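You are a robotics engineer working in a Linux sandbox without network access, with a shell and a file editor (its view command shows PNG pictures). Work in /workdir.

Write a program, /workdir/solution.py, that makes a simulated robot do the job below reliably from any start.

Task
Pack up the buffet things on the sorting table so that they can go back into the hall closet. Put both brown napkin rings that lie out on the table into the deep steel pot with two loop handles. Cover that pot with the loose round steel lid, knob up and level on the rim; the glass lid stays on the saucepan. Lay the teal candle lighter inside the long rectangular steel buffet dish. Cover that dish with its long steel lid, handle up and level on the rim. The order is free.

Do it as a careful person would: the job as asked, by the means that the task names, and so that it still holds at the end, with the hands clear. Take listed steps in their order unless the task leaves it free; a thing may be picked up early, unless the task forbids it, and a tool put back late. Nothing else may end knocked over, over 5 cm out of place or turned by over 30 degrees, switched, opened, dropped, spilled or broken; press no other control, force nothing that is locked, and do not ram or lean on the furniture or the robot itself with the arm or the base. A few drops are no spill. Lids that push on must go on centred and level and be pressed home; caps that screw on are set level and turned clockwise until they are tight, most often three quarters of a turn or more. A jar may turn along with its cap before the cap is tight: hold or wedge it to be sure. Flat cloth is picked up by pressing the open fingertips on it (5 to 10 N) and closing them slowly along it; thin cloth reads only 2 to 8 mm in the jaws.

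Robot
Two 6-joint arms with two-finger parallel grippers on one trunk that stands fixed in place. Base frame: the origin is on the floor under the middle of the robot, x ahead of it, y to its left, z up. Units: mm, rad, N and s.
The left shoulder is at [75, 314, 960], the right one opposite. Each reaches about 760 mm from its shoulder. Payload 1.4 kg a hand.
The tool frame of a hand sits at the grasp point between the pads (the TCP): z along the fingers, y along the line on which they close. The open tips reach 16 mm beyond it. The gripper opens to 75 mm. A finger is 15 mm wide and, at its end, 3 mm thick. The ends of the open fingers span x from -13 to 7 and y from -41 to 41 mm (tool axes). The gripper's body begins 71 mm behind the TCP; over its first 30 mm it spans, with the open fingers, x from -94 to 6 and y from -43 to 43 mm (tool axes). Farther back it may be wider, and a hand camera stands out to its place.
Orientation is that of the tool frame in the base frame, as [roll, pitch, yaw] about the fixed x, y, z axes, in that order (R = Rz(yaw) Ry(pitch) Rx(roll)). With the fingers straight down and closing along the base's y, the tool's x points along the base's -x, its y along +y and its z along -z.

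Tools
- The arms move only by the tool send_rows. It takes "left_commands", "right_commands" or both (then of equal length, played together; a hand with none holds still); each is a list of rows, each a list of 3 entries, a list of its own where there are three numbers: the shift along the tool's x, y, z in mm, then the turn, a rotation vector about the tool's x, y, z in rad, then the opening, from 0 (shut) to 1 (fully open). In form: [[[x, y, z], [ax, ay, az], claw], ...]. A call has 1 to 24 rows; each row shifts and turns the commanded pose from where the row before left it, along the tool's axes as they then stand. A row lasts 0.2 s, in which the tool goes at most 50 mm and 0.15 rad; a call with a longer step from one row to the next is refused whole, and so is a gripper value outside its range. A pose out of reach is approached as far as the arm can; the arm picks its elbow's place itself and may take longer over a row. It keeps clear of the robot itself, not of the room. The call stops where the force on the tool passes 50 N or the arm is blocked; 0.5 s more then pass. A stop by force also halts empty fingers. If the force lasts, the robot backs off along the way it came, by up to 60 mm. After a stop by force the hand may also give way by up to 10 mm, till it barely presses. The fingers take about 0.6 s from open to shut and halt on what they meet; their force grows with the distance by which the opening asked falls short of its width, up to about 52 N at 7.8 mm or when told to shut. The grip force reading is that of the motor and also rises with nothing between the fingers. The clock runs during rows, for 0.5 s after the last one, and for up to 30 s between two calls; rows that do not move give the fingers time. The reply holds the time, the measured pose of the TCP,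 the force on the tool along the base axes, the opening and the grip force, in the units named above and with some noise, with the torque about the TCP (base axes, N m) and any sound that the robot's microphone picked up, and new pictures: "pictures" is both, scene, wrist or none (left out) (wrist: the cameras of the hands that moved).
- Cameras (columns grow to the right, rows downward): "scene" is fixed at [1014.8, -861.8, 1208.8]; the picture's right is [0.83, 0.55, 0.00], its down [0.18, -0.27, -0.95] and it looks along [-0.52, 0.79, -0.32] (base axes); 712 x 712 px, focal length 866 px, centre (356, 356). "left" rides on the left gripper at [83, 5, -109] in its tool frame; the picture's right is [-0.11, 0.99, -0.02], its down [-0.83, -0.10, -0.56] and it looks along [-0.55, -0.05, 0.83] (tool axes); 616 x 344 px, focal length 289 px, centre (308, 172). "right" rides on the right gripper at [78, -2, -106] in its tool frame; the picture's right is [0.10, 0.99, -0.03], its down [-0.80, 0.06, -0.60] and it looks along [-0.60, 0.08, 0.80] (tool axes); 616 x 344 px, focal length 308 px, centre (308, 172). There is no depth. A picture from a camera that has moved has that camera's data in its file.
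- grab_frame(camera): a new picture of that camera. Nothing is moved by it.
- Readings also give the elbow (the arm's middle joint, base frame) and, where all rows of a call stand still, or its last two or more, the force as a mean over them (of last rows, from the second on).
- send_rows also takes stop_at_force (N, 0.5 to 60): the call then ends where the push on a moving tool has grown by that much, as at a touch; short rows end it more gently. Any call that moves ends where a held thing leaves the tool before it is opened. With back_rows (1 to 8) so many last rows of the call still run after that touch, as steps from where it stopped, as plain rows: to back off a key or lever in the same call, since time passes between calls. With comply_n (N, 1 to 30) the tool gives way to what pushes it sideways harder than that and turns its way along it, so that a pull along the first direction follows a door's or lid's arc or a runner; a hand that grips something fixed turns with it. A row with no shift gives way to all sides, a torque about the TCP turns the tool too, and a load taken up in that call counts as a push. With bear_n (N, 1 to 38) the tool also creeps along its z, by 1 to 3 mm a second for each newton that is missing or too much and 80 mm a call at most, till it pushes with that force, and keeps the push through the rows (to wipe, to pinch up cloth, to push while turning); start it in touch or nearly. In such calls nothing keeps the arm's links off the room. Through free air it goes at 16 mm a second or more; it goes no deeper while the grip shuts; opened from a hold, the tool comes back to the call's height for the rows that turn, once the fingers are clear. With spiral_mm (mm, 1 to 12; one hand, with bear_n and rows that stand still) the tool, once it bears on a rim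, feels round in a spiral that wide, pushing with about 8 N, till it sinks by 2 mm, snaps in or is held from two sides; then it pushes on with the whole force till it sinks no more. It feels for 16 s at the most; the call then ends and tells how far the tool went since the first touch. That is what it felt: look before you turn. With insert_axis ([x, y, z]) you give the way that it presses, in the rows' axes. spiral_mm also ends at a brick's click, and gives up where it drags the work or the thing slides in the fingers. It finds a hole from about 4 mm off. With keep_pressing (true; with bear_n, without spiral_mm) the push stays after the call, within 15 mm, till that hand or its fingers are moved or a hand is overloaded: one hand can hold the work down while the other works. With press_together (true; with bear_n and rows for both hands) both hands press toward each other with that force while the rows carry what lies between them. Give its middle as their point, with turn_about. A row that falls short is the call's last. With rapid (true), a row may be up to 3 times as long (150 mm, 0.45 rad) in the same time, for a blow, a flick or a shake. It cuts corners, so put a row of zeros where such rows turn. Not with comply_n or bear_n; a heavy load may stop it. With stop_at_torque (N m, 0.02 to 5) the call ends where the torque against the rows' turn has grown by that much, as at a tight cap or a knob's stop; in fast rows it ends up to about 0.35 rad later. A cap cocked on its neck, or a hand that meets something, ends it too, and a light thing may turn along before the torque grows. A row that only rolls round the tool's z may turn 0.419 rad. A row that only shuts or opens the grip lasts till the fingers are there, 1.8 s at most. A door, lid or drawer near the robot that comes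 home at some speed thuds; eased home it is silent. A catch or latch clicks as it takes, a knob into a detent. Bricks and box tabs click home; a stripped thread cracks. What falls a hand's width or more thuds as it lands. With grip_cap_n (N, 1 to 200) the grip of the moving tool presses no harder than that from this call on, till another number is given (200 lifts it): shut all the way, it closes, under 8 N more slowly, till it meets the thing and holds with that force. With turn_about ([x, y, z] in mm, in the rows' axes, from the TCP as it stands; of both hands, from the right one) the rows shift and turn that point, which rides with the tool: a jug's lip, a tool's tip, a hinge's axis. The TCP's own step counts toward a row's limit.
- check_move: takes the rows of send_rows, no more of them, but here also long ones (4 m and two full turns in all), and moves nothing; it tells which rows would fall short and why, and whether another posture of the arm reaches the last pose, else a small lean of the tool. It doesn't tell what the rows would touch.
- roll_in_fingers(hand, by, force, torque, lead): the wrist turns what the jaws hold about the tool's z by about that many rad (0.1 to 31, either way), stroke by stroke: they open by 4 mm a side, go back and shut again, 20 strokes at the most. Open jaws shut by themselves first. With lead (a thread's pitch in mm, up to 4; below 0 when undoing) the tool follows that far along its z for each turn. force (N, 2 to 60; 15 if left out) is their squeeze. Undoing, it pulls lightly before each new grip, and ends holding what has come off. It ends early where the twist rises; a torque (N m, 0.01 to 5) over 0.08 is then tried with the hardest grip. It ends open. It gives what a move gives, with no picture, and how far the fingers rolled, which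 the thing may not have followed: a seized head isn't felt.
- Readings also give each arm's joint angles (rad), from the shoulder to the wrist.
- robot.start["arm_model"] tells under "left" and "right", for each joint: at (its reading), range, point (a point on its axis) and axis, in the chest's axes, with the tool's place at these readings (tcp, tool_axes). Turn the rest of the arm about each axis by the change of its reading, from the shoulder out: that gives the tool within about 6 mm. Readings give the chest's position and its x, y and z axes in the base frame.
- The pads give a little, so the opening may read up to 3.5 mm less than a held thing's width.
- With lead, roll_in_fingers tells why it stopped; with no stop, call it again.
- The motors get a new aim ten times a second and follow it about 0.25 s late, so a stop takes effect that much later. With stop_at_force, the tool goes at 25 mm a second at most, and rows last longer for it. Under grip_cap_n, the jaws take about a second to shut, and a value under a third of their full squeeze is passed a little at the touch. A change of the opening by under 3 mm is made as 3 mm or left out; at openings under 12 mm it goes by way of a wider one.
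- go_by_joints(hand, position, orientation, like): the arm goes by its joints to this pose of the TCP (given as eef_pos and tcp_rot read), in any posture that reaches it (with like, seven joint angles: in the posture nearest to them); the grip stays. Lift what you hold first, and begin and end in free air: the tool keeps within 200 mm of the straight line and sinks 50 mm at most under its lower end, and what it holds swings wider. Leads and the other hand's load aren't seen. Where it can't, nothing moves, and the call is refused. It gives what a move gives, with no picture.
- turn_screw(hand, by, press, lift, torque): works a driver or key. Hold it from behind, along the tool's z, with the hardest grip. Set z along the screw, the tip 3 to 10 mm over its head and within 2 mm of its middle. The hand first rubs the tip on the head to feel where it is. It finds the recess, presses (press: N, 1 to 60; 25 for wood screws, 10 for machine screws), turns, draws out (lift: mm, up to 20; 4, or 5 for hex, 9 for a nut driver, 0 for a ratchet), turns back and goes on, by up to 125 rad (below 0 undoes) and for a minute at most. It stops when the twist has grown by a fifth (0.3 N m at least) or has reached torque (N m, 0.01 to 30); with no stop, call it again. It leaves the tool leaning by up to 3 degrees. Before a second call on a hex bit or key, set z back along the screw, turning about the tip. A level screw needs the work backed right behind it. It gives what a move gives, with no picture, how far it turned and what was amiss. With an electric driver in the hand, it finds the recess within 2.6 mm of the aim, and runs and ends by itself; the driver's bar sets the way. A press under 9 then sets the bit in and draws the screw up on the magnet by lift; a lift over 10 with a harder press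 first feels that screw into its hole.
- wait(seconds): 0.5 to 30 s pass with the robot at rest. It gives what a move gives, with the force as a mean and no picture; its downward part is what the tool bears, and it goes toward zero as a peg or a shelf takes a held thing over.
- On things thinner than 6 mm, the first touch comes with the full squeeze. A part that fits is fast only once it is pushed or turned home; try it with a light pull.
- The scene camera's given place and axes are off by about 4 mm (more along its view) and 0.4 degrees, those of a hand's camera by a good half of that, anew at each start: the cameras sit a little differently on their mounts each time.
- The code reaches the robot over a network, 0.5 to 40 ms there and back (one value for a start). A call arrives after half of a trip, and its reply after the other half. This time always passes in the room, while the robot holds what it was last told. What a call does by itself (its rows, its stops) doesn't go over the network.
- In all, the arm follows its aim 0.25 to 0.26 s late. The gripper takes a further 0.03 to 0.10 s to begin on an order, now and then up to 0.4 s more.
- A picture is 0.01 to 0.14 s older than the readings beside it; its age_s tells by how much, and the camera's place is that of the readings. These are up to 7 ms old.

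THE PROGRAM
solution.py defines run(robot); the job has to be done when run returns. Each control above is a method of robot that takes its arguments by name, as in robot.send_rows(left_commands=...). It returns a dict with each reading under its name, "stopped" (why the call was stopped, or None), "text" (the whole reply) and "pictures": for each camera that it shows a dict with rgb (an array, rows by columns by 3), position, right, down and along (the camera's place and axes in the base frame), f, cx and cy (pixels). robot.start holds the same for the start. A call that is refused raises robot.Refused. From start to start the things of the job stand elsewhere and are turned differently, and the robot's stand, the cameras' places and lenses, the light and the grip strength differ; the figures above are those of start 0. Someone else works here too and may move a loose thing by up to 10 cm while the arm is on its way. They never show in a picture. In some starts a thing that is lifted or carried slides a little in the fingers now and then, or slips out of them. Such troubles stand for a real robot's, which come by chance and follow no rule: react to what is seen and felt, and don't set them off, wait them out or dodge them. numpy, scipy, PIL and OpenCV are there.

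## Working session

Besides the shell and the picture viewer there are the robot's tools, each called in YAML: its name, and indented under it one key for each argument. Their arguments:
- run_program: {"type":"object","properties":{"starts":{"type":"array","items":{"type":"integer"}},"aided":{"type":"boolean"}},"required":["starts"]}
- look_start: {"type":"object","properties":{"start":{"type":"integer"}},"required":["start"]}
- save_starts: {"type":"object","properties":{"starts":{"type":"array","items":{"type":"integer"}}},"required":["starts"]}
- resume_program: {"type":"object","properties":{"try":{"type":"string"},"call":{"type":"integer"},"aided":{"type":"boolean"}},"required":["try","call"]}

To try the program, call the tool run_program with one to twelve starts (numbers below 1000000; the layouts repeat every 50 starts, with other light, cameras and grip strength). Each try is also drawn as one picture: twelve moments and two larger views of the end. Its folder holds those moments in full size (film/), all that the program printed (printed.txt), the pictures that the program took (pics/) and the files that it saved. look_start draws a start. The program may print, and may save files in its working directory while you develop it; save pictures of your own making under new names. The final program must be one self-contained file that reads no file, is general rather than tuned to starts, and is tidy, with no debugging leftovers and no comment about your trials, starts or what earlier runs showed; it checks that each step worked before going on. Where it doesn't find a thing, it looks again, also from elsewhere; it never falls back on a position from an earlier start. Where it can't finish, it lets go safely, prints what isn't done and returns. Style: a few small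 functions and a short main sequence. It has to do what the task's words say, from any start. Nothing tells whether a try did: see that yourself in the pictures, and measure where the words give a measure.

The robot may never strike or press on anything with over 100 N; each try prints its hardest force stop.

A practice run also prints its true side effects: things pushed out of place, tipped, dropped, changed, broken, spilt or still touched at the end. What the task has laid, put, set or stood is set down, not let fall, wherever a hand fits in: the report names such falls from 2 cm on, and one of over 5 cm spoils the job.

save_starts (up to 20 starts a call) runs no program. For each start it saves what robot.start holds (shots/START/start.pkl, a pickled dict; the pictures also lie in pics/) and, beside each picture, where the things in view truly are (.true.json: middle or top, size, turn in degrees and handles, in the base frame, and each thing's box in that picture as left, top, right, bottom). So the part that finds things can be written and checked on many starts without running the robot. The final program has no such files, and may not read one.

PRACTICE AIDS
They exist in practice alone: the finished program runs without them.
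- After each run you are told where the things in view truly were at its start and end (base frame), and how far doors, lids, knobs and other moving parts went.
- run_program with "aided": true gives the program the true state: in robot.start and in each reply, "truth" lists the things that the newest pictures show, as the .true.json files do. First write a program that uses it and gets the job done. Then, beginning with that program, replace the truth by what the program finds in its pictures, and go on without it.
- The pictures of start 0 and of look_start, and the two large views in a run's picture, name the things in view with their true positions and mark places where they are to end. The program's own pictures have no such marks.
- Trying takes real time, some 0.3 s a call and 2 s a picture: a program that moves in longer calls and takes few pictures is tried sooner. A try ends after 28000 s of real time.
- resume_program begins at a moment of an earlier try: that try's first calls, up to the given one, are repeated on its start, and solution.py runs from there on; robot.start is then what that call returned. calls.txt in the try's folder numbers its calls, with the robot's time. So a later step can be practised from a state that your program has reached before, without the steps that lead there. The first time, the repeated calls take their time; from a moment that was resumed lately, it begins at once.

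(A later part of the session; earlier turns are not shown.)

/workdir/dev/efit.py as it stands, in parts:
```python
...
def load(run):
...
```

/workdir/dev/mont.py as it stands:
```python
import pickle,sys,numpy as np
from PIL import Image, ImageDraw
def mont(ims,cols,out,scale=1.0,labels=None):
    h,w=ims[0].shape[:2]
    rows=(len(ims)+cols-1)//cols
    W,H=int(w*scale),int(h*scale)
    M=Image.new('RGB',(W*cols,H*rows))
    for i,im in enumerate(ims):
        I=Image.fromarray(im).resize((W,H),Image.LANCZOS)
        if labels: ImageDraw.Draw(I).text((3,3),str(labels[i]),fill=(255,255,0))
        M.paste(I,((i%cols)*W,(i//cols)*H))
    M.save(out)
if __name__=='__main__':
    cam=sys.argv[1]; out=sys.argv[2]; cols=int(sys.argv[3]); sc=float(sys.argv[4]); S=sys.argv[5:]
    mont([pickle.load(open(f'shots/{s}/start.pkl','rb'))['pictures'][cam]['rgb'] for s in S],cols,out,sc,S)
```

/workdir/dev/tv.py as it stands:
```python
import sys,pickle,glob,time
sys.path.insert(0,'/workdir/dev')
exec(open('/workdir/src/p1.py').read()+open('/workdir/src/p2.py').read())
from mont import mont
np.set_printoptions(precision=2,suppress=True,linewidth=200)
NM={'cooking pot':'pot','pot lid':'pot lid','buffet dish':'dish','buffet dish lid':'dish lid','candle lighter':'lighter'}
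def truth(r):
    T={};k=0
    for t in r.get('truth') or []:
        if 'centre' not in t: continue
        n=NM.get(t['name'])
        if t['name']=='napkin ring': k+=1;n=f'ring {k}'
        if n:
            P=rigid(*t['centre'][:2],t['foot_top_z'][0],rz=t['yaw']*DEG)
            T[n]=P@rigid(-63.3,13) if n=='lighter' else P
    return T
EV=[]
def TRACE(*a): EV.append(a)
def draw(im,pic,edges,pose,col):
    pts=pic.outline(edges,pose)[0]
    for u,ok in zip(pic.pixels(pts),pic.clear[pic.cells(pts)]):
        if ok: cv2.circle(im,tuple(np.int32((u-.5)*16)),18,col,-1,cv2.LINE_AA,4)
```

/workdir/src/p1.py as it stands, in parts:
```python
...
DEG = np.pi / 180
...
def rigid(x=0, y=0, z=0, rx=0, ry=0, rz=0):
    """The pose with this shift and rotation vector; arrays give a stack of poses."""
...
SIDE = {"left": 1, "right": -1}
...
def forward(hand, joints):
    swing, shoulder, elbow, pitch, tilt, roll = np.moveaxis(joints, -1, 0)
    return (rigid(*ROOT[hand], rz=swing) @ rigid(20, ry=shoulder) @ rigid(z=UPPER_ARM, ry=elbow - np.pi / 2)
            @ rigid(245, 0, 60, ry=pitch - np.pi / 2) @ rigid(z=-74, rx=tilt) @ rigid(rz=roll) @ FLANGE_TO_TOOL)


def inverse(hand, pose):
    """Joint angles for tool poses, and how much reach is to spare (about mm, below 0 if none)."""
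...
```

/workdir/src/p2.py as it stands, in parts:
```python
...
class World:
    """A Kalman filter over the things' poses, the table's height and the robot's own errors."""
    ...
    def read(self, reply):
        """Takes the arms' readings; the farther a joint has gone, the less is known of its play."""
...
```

```bash
cd /workdir && cat > dev/v.py <<'EOF'
import sys,pickle,glob,cv2,numpy as np
sys.path.insert(0,'/workdir/dev')
from mont import mont
from PIL import Image
def frames(run,calls):
    run=glob.glob(f'/workdir/runs/{run}')[0]
    LOG,EV=pickle.load(open(run+'/log.pkl','rb'));out=[]
    for c in calls:
        for f in sorted(glob.glob(f'{run}/pics/{c:03d}_*.png')):
            cam=f.split('_')[-1][:-4];im=np.array(Image.open(f).convert('RGB'));lab=f'{run[-3:]} {c} {cam}';P=[]
            for k,ca,n,px,lk,su in EV:
                if k==c and ca==cam:
                    lab+=f' {n} {lk:.2f}';P+=list(px)
                    for u in px: cv2.circle(im,tuple(np.int32((u-.5)*16)),12,(0,255,0) if lk>.42 else (255,0,0),-1,cv2.LINE_AA,4)
            if cam=='scene':
                m=np.mean(P,0) if P else [356,400];x=int(np.clip(m[0]-308,0,96));y=int(np.clip(m[1]-190,0,368));im=im[y:y+344,x:x+616]
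            out.append((np.ascontiguousarray(im),lab))
    return out
if __name__=='__main__':
    F=[]
    for a in sys.argv[1:]:
        if 'start' in a: run=a
        else: F+=frames(run,range(int(a.split('-')[0]),int(a.split('-')[-1])+1))
    mont([f[0] for f in F],3,'/workdir/dev/m1.png',.8,[f[1] for f in F])
EOF
grep -E "LOOK" runs/005_start66/trace.txt | tr -s ' ' | cut -c1-120 | tail -n +7
```

```text
[47 68s] LOOK pot [True] true-est [-0.2 -1. -2.4] yaw 0.1 tilt 0/0.0
[51 76s] LOOK ring 1 [True] true-est [-2.2 -0.5 -2.4] yaw 0.0 tilt 0/0.0
[55 83s] LOOK ring 1 [True, True] true-est [-2.4 -0.4 -2.3] yaw -0.0 tilt 0/0.0
[58 88s] LOOK ring 1 [True, True] true-est [-2.5 -0.4 -2.1] yaw -0.0 tilt 0/0.0
[65 93s] LOOK ring 1 [True, True] true-est [-1. -0.4 -2.4] yaw -0.0 tilt 0/0.0
[69 96s] LOOK ring 1 [False, False] true-est [0.2 3.9 0.7] yaw 9.9 tilt 7/2.3
[83 119s] LOOK pot [True] true-est [-1.5 -0.1 -2.5] yaw -0.0 tilt 0/0.0
[87 127s] LOOK ring 1 [True] true-est [-2.5 -0.8 -2.6] yaw -0.0 tilt 0/0.0
[91 137s] LOOK ring 1 [True, True] true-est [-2.5 -0.6 -2.6] yaw -0.0 tilt 0/0.0
[94 143s] LOOK ring 1 [True, True] true-est [-2.6 -0.8 -2.5] yaw -0.0 tilt 0/0.0
[100 147s] LOOK ring 1 [None, True] true-est [-1.6 0.1 -2.5] yaw -0.0 tilt 0/0.0
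[104 150s] LOOK ring 1 [None, True] true-est [-0.6 2.1 -1.1] yaw 3.1 tilt 4/1.6
[110 164s] LOOK pot [False, True, True] true-est [-1.7 -0.3 -2.1] yaw -0.1 tilt 0/0.0
[110 164s] LOOK ring 1 [None, False, False] true-est [-6. 1.7 -4.9] yaw 3.7 tilt 16/22.1
[125 192s] LOOK pot [True] true-est [-1.6 -0. -2.3] yaw -0.2 tilt 0/0.1
[128 198s] LOOK ring 2 [True] true-est [-2.6 0.5 -2. ] yaw -0.0 tilt 0/0.0
[131 204s] LOOK ring 2 [True, True] true-est [-2.7 0.5 -1.7] yaw -0.0 tilt 0/0.0
[134 210s] LOOK ring 2 [True, True] true-est [-3.1 0.7 -1.7] yaw -0.0 tilt 0/0.0
[141 214s] LOOK ring 2 [True, None] true-est [-3.3 0.8 -1.9] yaw -0.0 tilt 0/0.0
[145 217s] LOOK ring 2 [True, None] true-est [-1.6 0.3 -3.8] yaw 4.9 tilt 3/3.6
[149 222s] LOOK pot [True, True, True] true-est [-2.8 0.2 -2. ] yaw -0.2 tilt 0/0.1
[149 222s] LOOK ring 2 [True, True, None] true-est [-4.8 -2.4 -4.2] yaw 4.7 tilt 17/16.3
[162 250s] LOOK ring 2 [False] true-est [ 3.7 -13.5 -5.6] yaw 9.1 tilt 90/8.4
[174 270s] LOOK dish [False] true-est [-1.9 -0.2 -1.5] yaw 0.2 tilt 0/0.0
[187 291s] LOOK dish [False] true-est [-1.6 0.2 -1.4] yaw 0.2 tilt 0/0.0
[200 311s] LOOK dish [False] true-est [-1.8 0.5 -1.1] yaw 0.3 tilt 0/0.1
[214 338s] LOOK dish [True] true-est [-1.7 0.6 -1. ] yaw 0.3 tilt 0/0.1
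[218 347s] LOOK dish lid [True] true-est [ 0.4 1.6 -1.4] yaw 0.5 tilt 0/0.1
[222 354s] LOOK dish lid [True, True] true-est [ 0.5 1.7 -1.2] yaw 0.5 tilt 0/0.0
[225 360s] LOOK dish lid [True, True] true-est [ 0.6 1.6 -1.5] yaw 0.5 tilt 0/0.1
[231 364s] LOOK dish lid [True, None] true-est [ 0.7 1.7 -1.3] yaw 0.5 tilt 0/0.1
[235 367s] LOOK dish lid [True, None] true-est [ 3.1 1.6 -3. ] yaw 0.6 tilt 2/1.4
[239 372s] LOOK dish [False, None, True] true-est [-0.8 1.2 -1. ] yaw 0.3 tilt 0/0.0
[239 372s] LOOK dish lid [False, True, True] true-est [ 1.6 2.4 -1.2] yaw 0.7 tilt 3/2.1
[243 378s] LOOK dish [None, None, None] true-est [-0.6 1.2 -1.1] yaw 0.4 tilt 0/0.0
[243 378s] LOOK dish lid [True, True, True] true-est [-0.3 0.6 -1.2] yaw 0.3 tilt 2/1.4
[249 381s] LOOK dish [None, None, None] true-est [-0.6 1.1 -1.1] yaw 0.4 tilt 0/0.0
[249 381s] LOOK dish lid [True, True, True] true-est [-0.9 0.6 -2.1] yaw 0.3 tilt 0/0.7
[261 400s] LOOK dish lid [True] true-est [-2. 0.4 -1. ] yaw -0.0 tilt 0/0.7
[264 400s] LOOK dish lid [True, True, True] true-est [-2.5 -0.6 0.3] yaw 0.2 tilt 0/0.3
[276 418s] LOOK pot [True] true-est [-2.3 2.2 -1.4] yaw 0.2 tilt 0/0.1
[279 424s] LOOK pot lid [True] true-est [-3.3 3.8 -1.9] yaw -0.1 tilt 0/0.0
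[283 433s] LOOK pot lid [True, True] true-est [-3.3 4. -1.9] yaw -0.2 tilt 0/0.0
[286 438s] LOOK pot lid [True, True] true-est [-3.2 4.1 -2. ] yaw -0.3 tilt 0/0.0
[293 443s] LOOK pot lid [True, True] true-est [-3.3 4.2 -2.1] yaw -0.3 tilt 0/0.0
[297 446s] LOOK pot lid [False, True] true-est [-1.9 4.2 -2.2] yaw -1.3 tilt 2/2.1
[302 455s] LOOK pot [None, True, True] true-est [-1.9 2.6 -1.6] yaw 0.2 tilt 0/0.1
[302 455s] LOOK pot lid [False, True, True] true-est [-1.6 1.2 -2.8] yaw -0.5 tilt 2/2.2
[306 461s] LOOK pot [None, True, True] true-est [-2. 2.7 -1.5] yaw 0.2 tilt 0/0.2
[306 461s] LOOK pot lid [False, True, True] true-est [-2.7 0.5 -1.7] yaw -0.7 tilt 1/1.6
[312 464s] LOOK pot [None, True, True] true-est [-2. 1.7 -1.4] yaw 0.2 tilt 0/0.2
[312 464s] LOOK pot lid [False, True, True] true-est [-2.9 2. -0.9] yaw -0.5 tilt 0/0.8
[326 483s] LOOK pot lid [True] true-est [0.4 2.5 1.2] yaw -0.4 tilt 2/1.4
[329 483s] LOOK pot lid [True, True, True] true-est [-2.2 2.8 -1. ] yaw -0.4 tilt 2/1.7
```

```bash
cd /workdir && python dev/v.py 005_start66 21 27 31 32 64 68 108 109 147 162 174 187 237 296 310 311 312 326; sed -n '/^\[149/,/^\[160/p;/^\[243/,/^\[256/p;/^\[306/,/^\[321/p' runs/005_start66/trace.txt | grep sent | tr -s ' ' | cut -c1-170
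```

```text
[150 228s] sent left [472.1, 141.4, 990.7] lag F [-5.2, 2.6, -3.5] open 7.0 
[151 233s] sent left [501.8, 137.9, 866.0] lag [-0.6 0.4 -5.5] [ 0.2 0.4 0.7 -0.7 -0.5 -0.3] F [3.9, -2.0, 1.0] open 6.9 
[152 235s] sent left [512.6, 133.4, 853.4] lag [-14.2 4.3 -24.4] [ 0. 2. 1.9 0.2 -0.2 -0.4] F [6.3, -1.4, 8.4] open 6.8 
[156 236s] sent left [511.3, 134.0, 849.0] lag [-12.9 3.7 -20. ] [-0. 1.3 2.1 -0.1 -0.1 -0.2] F [2.4, -1.1, 5.4] open 15.7 
[157 238s] sent left [499.8, 138.0, 859.4] lag [ 0.6 -0.9 -0.6] [-0. 0.1 -0.1 -0.1 -0.1 -0.1] F [-4.2, 0.9, -0.9] open 15.7 
[158 243s] sent left [325.2, 191.7, 1090.5] lag [-1.9 2.3 4.5] [ 0.3 -0.6 -0.4 0.5 -0.1 -0.2] F [0.2, 0.4, -3.0] open 15.9 
[159 245s] sent left [324.9, 192.0, 1092.1] lag [-1.6 2. 2.9] [ 0.3 -0.6 -0.1 0.2 -0.1 -0.2] F [-0.6, -0.2, -1.1] open 75.0 
[244 380s] sent right [499.4, -102.9, 945.1] lag [6.6 0.3 6.3] [-0.3 -0.3 -0.7 -0.9 0.1 0.4] F [-0.8, 0.4, -2.3] open 8.8 
[245 380s] sent right [500.0, -104.5, 935.4] lag [ 5.5 0.5 15.3] [-0.2 -1. -1.4 0. 0. 0.2] F [8.3, 4.5, 0.2] open 9.0 
[246 381s] sent right [498.7, -104.7, 938.4] lag [ 5.6 0.8 21.2] [-0.2 -1.6 -1.7 0.1 -0.1 -0. ] F [8.3, 4.5, -2.4] open 8.8 
[250 382s] sent right [498.3, -105.0, 942.9] lag [ 5.9 1.3 20.6] [-0.1 -1.9 -1. -0.5 -0.2 -0.1] F [9.1, 4.0, -1.5] open 8.8 
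[251 383s] sent right [497.2, -105.0, 935.9] lag [ 7.7 1.9 18. ] [-0.1 -1.4 -1.4 -0.6 -0.2 -0.1] F [6.0, 3.1, -1.6] open 8.8 
[255 385s] sent right [497.7, -104.7, 936.3] lag [ 7.2 1.6 17.6] [-0.1 -1.3 -1.5 -0.4 -0.2 -0.2] F [3.8, 2.1, -1.1] open 45.9 
[256 386s] sent right [502.0, -103.3, 987.8] lag [ 2. -0.2 -3.9] [-0.1 1.6 -2.1 1.2 -0.2 -0.3] F [-8.9, -4.2, -4.5] open 45.9 
[307 462s] sent left [495.9, 122.0, 967.7] lag [3. 0.9 9.6] [ 0.2 -2. 1.4 -1.7 0.2 0.3] F [6.0, -3.5, 1.5] open 31.7 
[308 463s] sent left [495.6, 122.4, 968.1] lag [ 3.1 0.7 14.4] [ 0.1 -2. 0.5 -1.1 0.5 0.2] F [12.1, -6.0, 2.3] open 31.7 
[309 464s] sent left [494.7, 122.7, 969.2] lag [ 4.1 0.2 18. ] [ 0.1 -2.2 -0.1 -1. 0.2 0. ] F [-1.9, 0.4, -4.1] open 31.7 
[313 465s] sent left [494.9, 123.1, 969.7] lag [ 4.9 -0.8 19. ] [ 0.1 -2.3 0. -1.3 0. -0. ] F [0.1, 0.3, -2.6] open 31.7 
[314 465s] sent left [496.9, 121.2, 973.0] lag [ 3.7 0.1 16.7] [ 0.3 -2.2 0.3 -1.2 -0.2 -0.2] F [-4.1, 2.4, -4.8] open 31.7 
[315 466s] sent left [496.4, 122.1, 973.3] lag [ 3.2 0.1 13.9] [ 0.2 -1.9 0.5 -1.2 -0.3 -0.3] F [-2.6, 0.3, -4.4] open 31.7 
[316 467s] sent left [497.0, 121.9, 967.7] lag [2.2 0.2 7.7] [ 0.2 -1. 0.1 -0.6 -0.3 -0.4] F [6.7, -3.8, 1.7] open 31.7 
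[320 469s] sent left [496.9, 122.0, 967.5] lag [2.3 0.1 7.9] [ 0.2 -1.1 0.3 -0.8 -0.3 -0.4] F [-0.1, 0.4, -1.4] open 68.6 
[321 470s] sent left [498.2, 121.6, 1005.3] lag [0.8 0.6 0.1] [ 0.2 -0.3 0.5 -0.5 -0.3 -0.4] F [-5.8, 2.4, -3.4] open 68.6 
```

View /workdir/dev/m1.png

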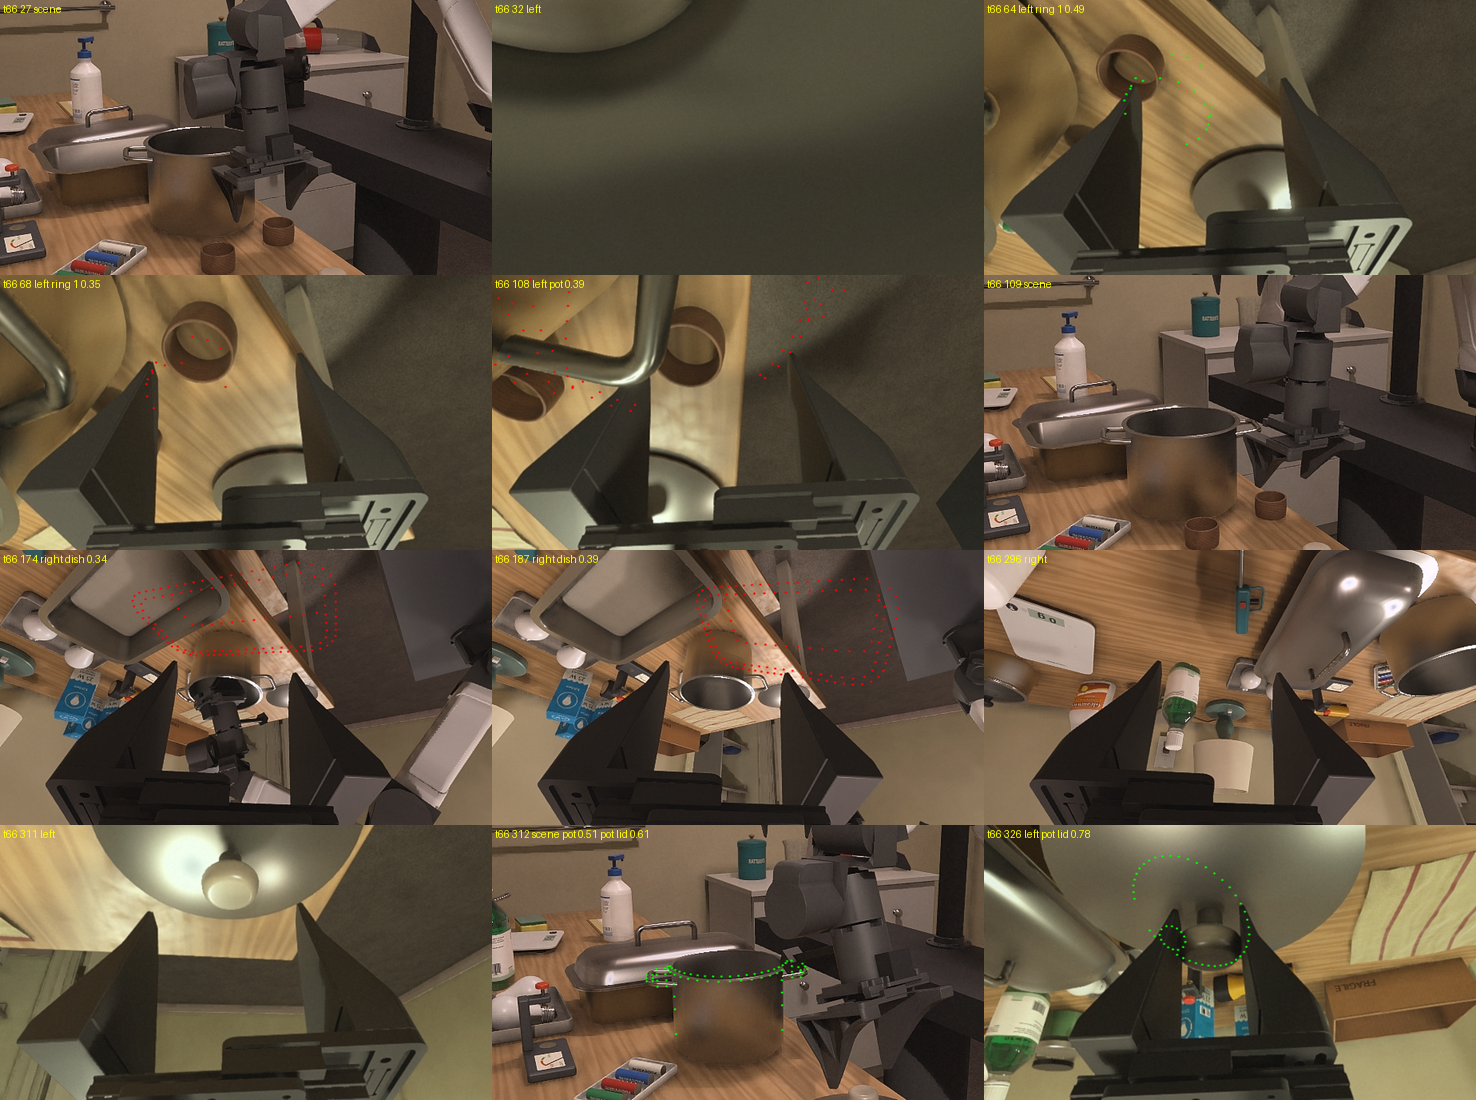

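```bash
cd /workdir && sed -n 1,14p runs/005_start66/calls.txt | tr '\n' ';'; python - <<'EOF'
s=open('/workdir/dev/v.py').read()
s=s.replace("def frames(run,calls):","""def files(run,LOG):
    M={}
    for cam in('left','right','scene'):
        F=sorted(glob.glob(f'{run}/pics/*_{cam}.png'),key=lambda f:int(f.split('/')[-1].split('_')[0]))
        K=[k for k,l in enumerate(LOG) if cam in l[2]['pictures']]
        assert len(F)==len(K),(cam,len(F),len(K))
        for k,f in zip(K,F): M.setdefault(k,[]).append(f)
    return M
def frames(run,calls):""").replace("out=[]\n","out=[];M=files(run,LOG)\n").replace("sorted(glob.glob(f'{run}/pics/{c:03d}_*.png'))","M.get(c,[])")
open('/workdir/dev/v.py','w').write(s)
EOF
python dev/v.py 005_start66 21 27 31 32 64 68 108 109 147 162 174 187 237 296 310 311 312 326
```

```text
1 2.1 s send_rows;2 4.2 s send_rows;3 4.3 s grab_frame;4 4.3 s grab_frame;5 4.4 s grab_frame;6 4.6 s grab_frame;7 4.8 s grab_frame;8 5.0 s grab_frame;9 10.7 s send_rows;10 10.7 s grab_frame;11 16.3 s send_rows;12 16.3 s grab_frame;13 16.4 s grab_frame;14 22.0 s send_rows;
```

View /workdir/dev/m1.png

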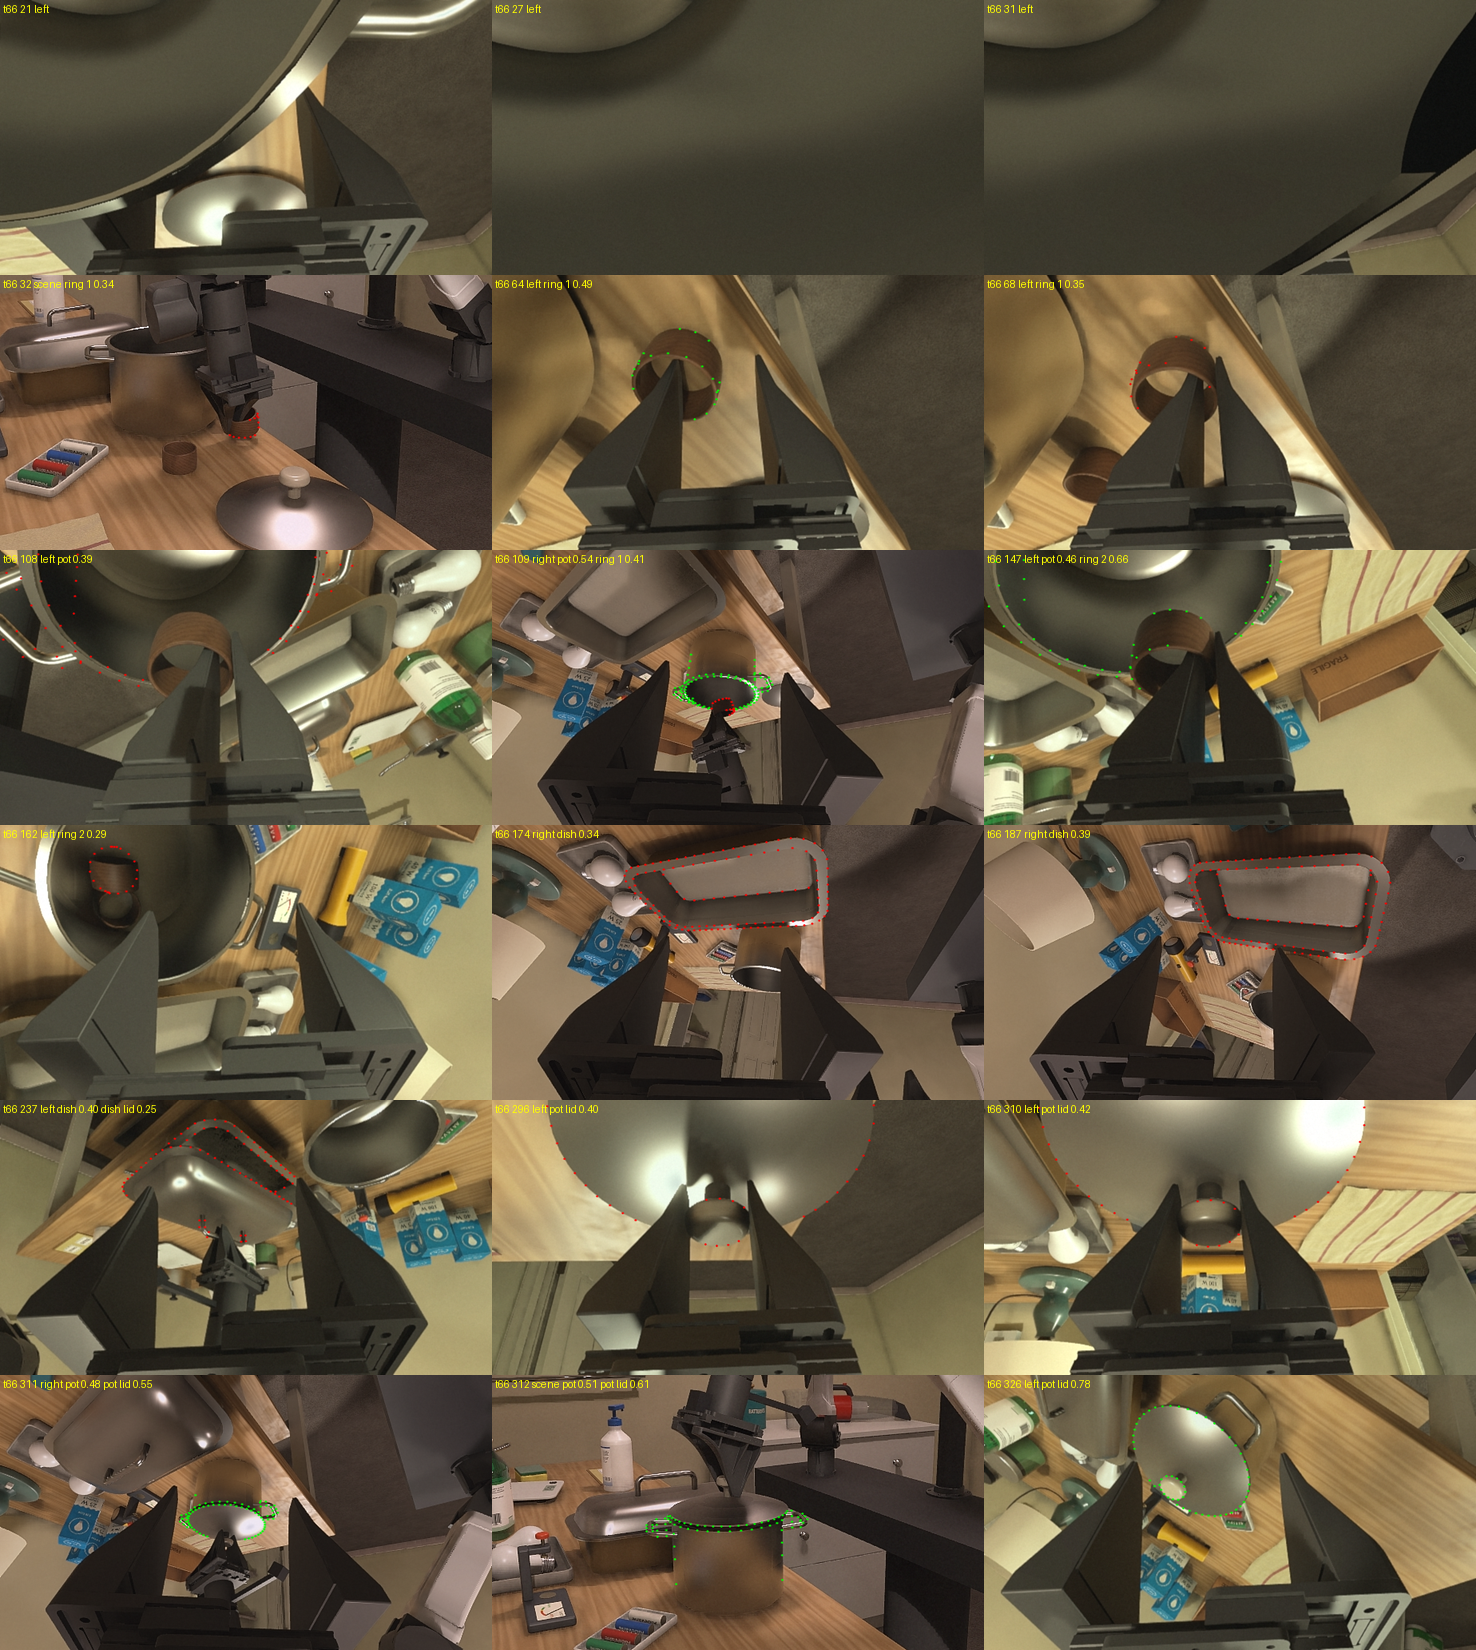

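```bash
cd /workdir && cat > dev/tr.py <<'EOF'
import sys,pickle,glob,numpy as np
NM={'cooking pot':'pot','pot lid':'plid','buffet dish':'dish','buffet dish lid':'dlid','candle lighter':'lighter','napkin ring':'ring'}
for run in sorted(glob.glob('/workdir/runs/'+sys.argv[1])):
    LOG,EV=pickle.load(open(run+'/log.pkl','rb'));last={};out={}
    for k,(n,kw,r) in enumerate(LOG):
        for t in r.get('truth') or []:
            m=NM.get(t['name'])
            if m and 'centre' in t and (len(sys.argv)<3 or m in sys.argv[2:]):
                v=np.r_[t['centre'],t['yaw'],t['tilt']];L=last.setdefault(m,[])
                if all(abs(v-w).max()>(1.5 if m=='ring' else .5) for w in (L if m=='ring' else L[-1:])): L.append(v);out.setdefault(m,[]).append('%d:%d,%d,%d/%d/%d'%(k,*v))
    print(run.split('/')[-1])
    for m in out: print(' ',m,*out[m])
EOF
python dev/tr.py 005_start66 pot plid dlid dish; python - <<'EOF'
import sys; sys.path.insert(0,'/workdir/dev')
from tv import *
LOG,_=pickle.load(open('/workdir/runs/005_start66/log.pkl','rb'))
W=World();W.read(LOG[0][2]);C={h:forward(h,W.joints[h]) for h in SIDE};D=[]
for n,kw,r in LOG[1:210]:
    if n!='send_rows': continue
    h=list(kw)[0].split('_')[0];Q=[inverse(h,C[h])[0]];q0=W.joints[h]
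    for row in kw[h+'_commands']: C[h]=C[h]@rigid(*row[0],*row[1]);Q.append(inverse(h,C[h])[0])
    W.read(r);D.append((Q[-1]-W.joints[h],Q[-1]-Q[max(-4,-len(Q))],W.joints[h]-q0))
D=np.array(D)/DEG
for j in range(6):
    print(j,*['%s n%d %.2f±%.2f'%((a,b),m.sum(),D[m,0,j].mean(),D[m,0,j].std()) for a,b in((-99,-3),(-3,-1),(1,3),(3,99)) for m in[(D[:,1,j]>a)&(D[:,1,j]<b)] if m.any()])
EOF
```

```text
005_start66
  plid 0:486,413,831/-80/0 294:486,413,831/-81/0 295:480,412,843/-81/2 298:435,250,998/-161/3 299:485,150,983/168/2 301:486,150,983/168/2 303:496,117,965/-173/1 307:500,119,953/-173/1 308:500,119,953/-173/0 309:499,121,955/-172/0 314:502,120,959/-172/1 315:501,120,959/-172/1 316:502,119,954/-172/1 320:502,120,952/-172/2
  pot 0:484,96,866/-19/0 49:501,121,866/-19/0 307:501,120,866/-19/0
  dlid 0:460,-399,844/8/0 233:452,-397,853/8/2 236:487,-137,942/-2/3 240:500,-106,924/-4/2 244:508,-106,919/-4/2 245:509,-107,909/-4/0 246:507,-107,911/-4/0 250:507,-107,916/-4/0 251:506,-107,909/-4/0
  dish 0:508,-106,838/-4/0
0 (-99, -3) n6 -0.13±0.09 (-3, -1) n14 -0.17±0.10 (1, 3) n10 0.32±0.12 (3, 99) n2 0.65±0.01
1 (-99, -3) n2 -0.27±0.06 (-3, -1) n11 -0.70±0.22 (1, 3) n28 0.45±0.41 (3, 99) n9 0.41±0.22
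2 (-99, -3) n13 -0.25±0.30 (-3, -1) n20 -0.24±0.29 (1, 3) n14 0.44±0.22 (3, 99) n5 0.72±0.72
3 (-99, -3) n12 -0.33±0.30 (-3, -1) n9 -0.32±0.20 (1, 3) n16 0.24±0.27 (3, 99) n12 0.19±0.24
4 (-99, -3) n6 -0.57±0.21 (-3, -1) n10 -0.35±0.24 (1, 3) n10 0.33±0.21 (3, 99) n7 0.40±0.13
5 (-99, -3) n19 -0.40±0.14 (-3, -1) n2 -0.37±0.28 (1, 3) n7 0.27±0.17 (3, 99) n19 0.29±0.19
```

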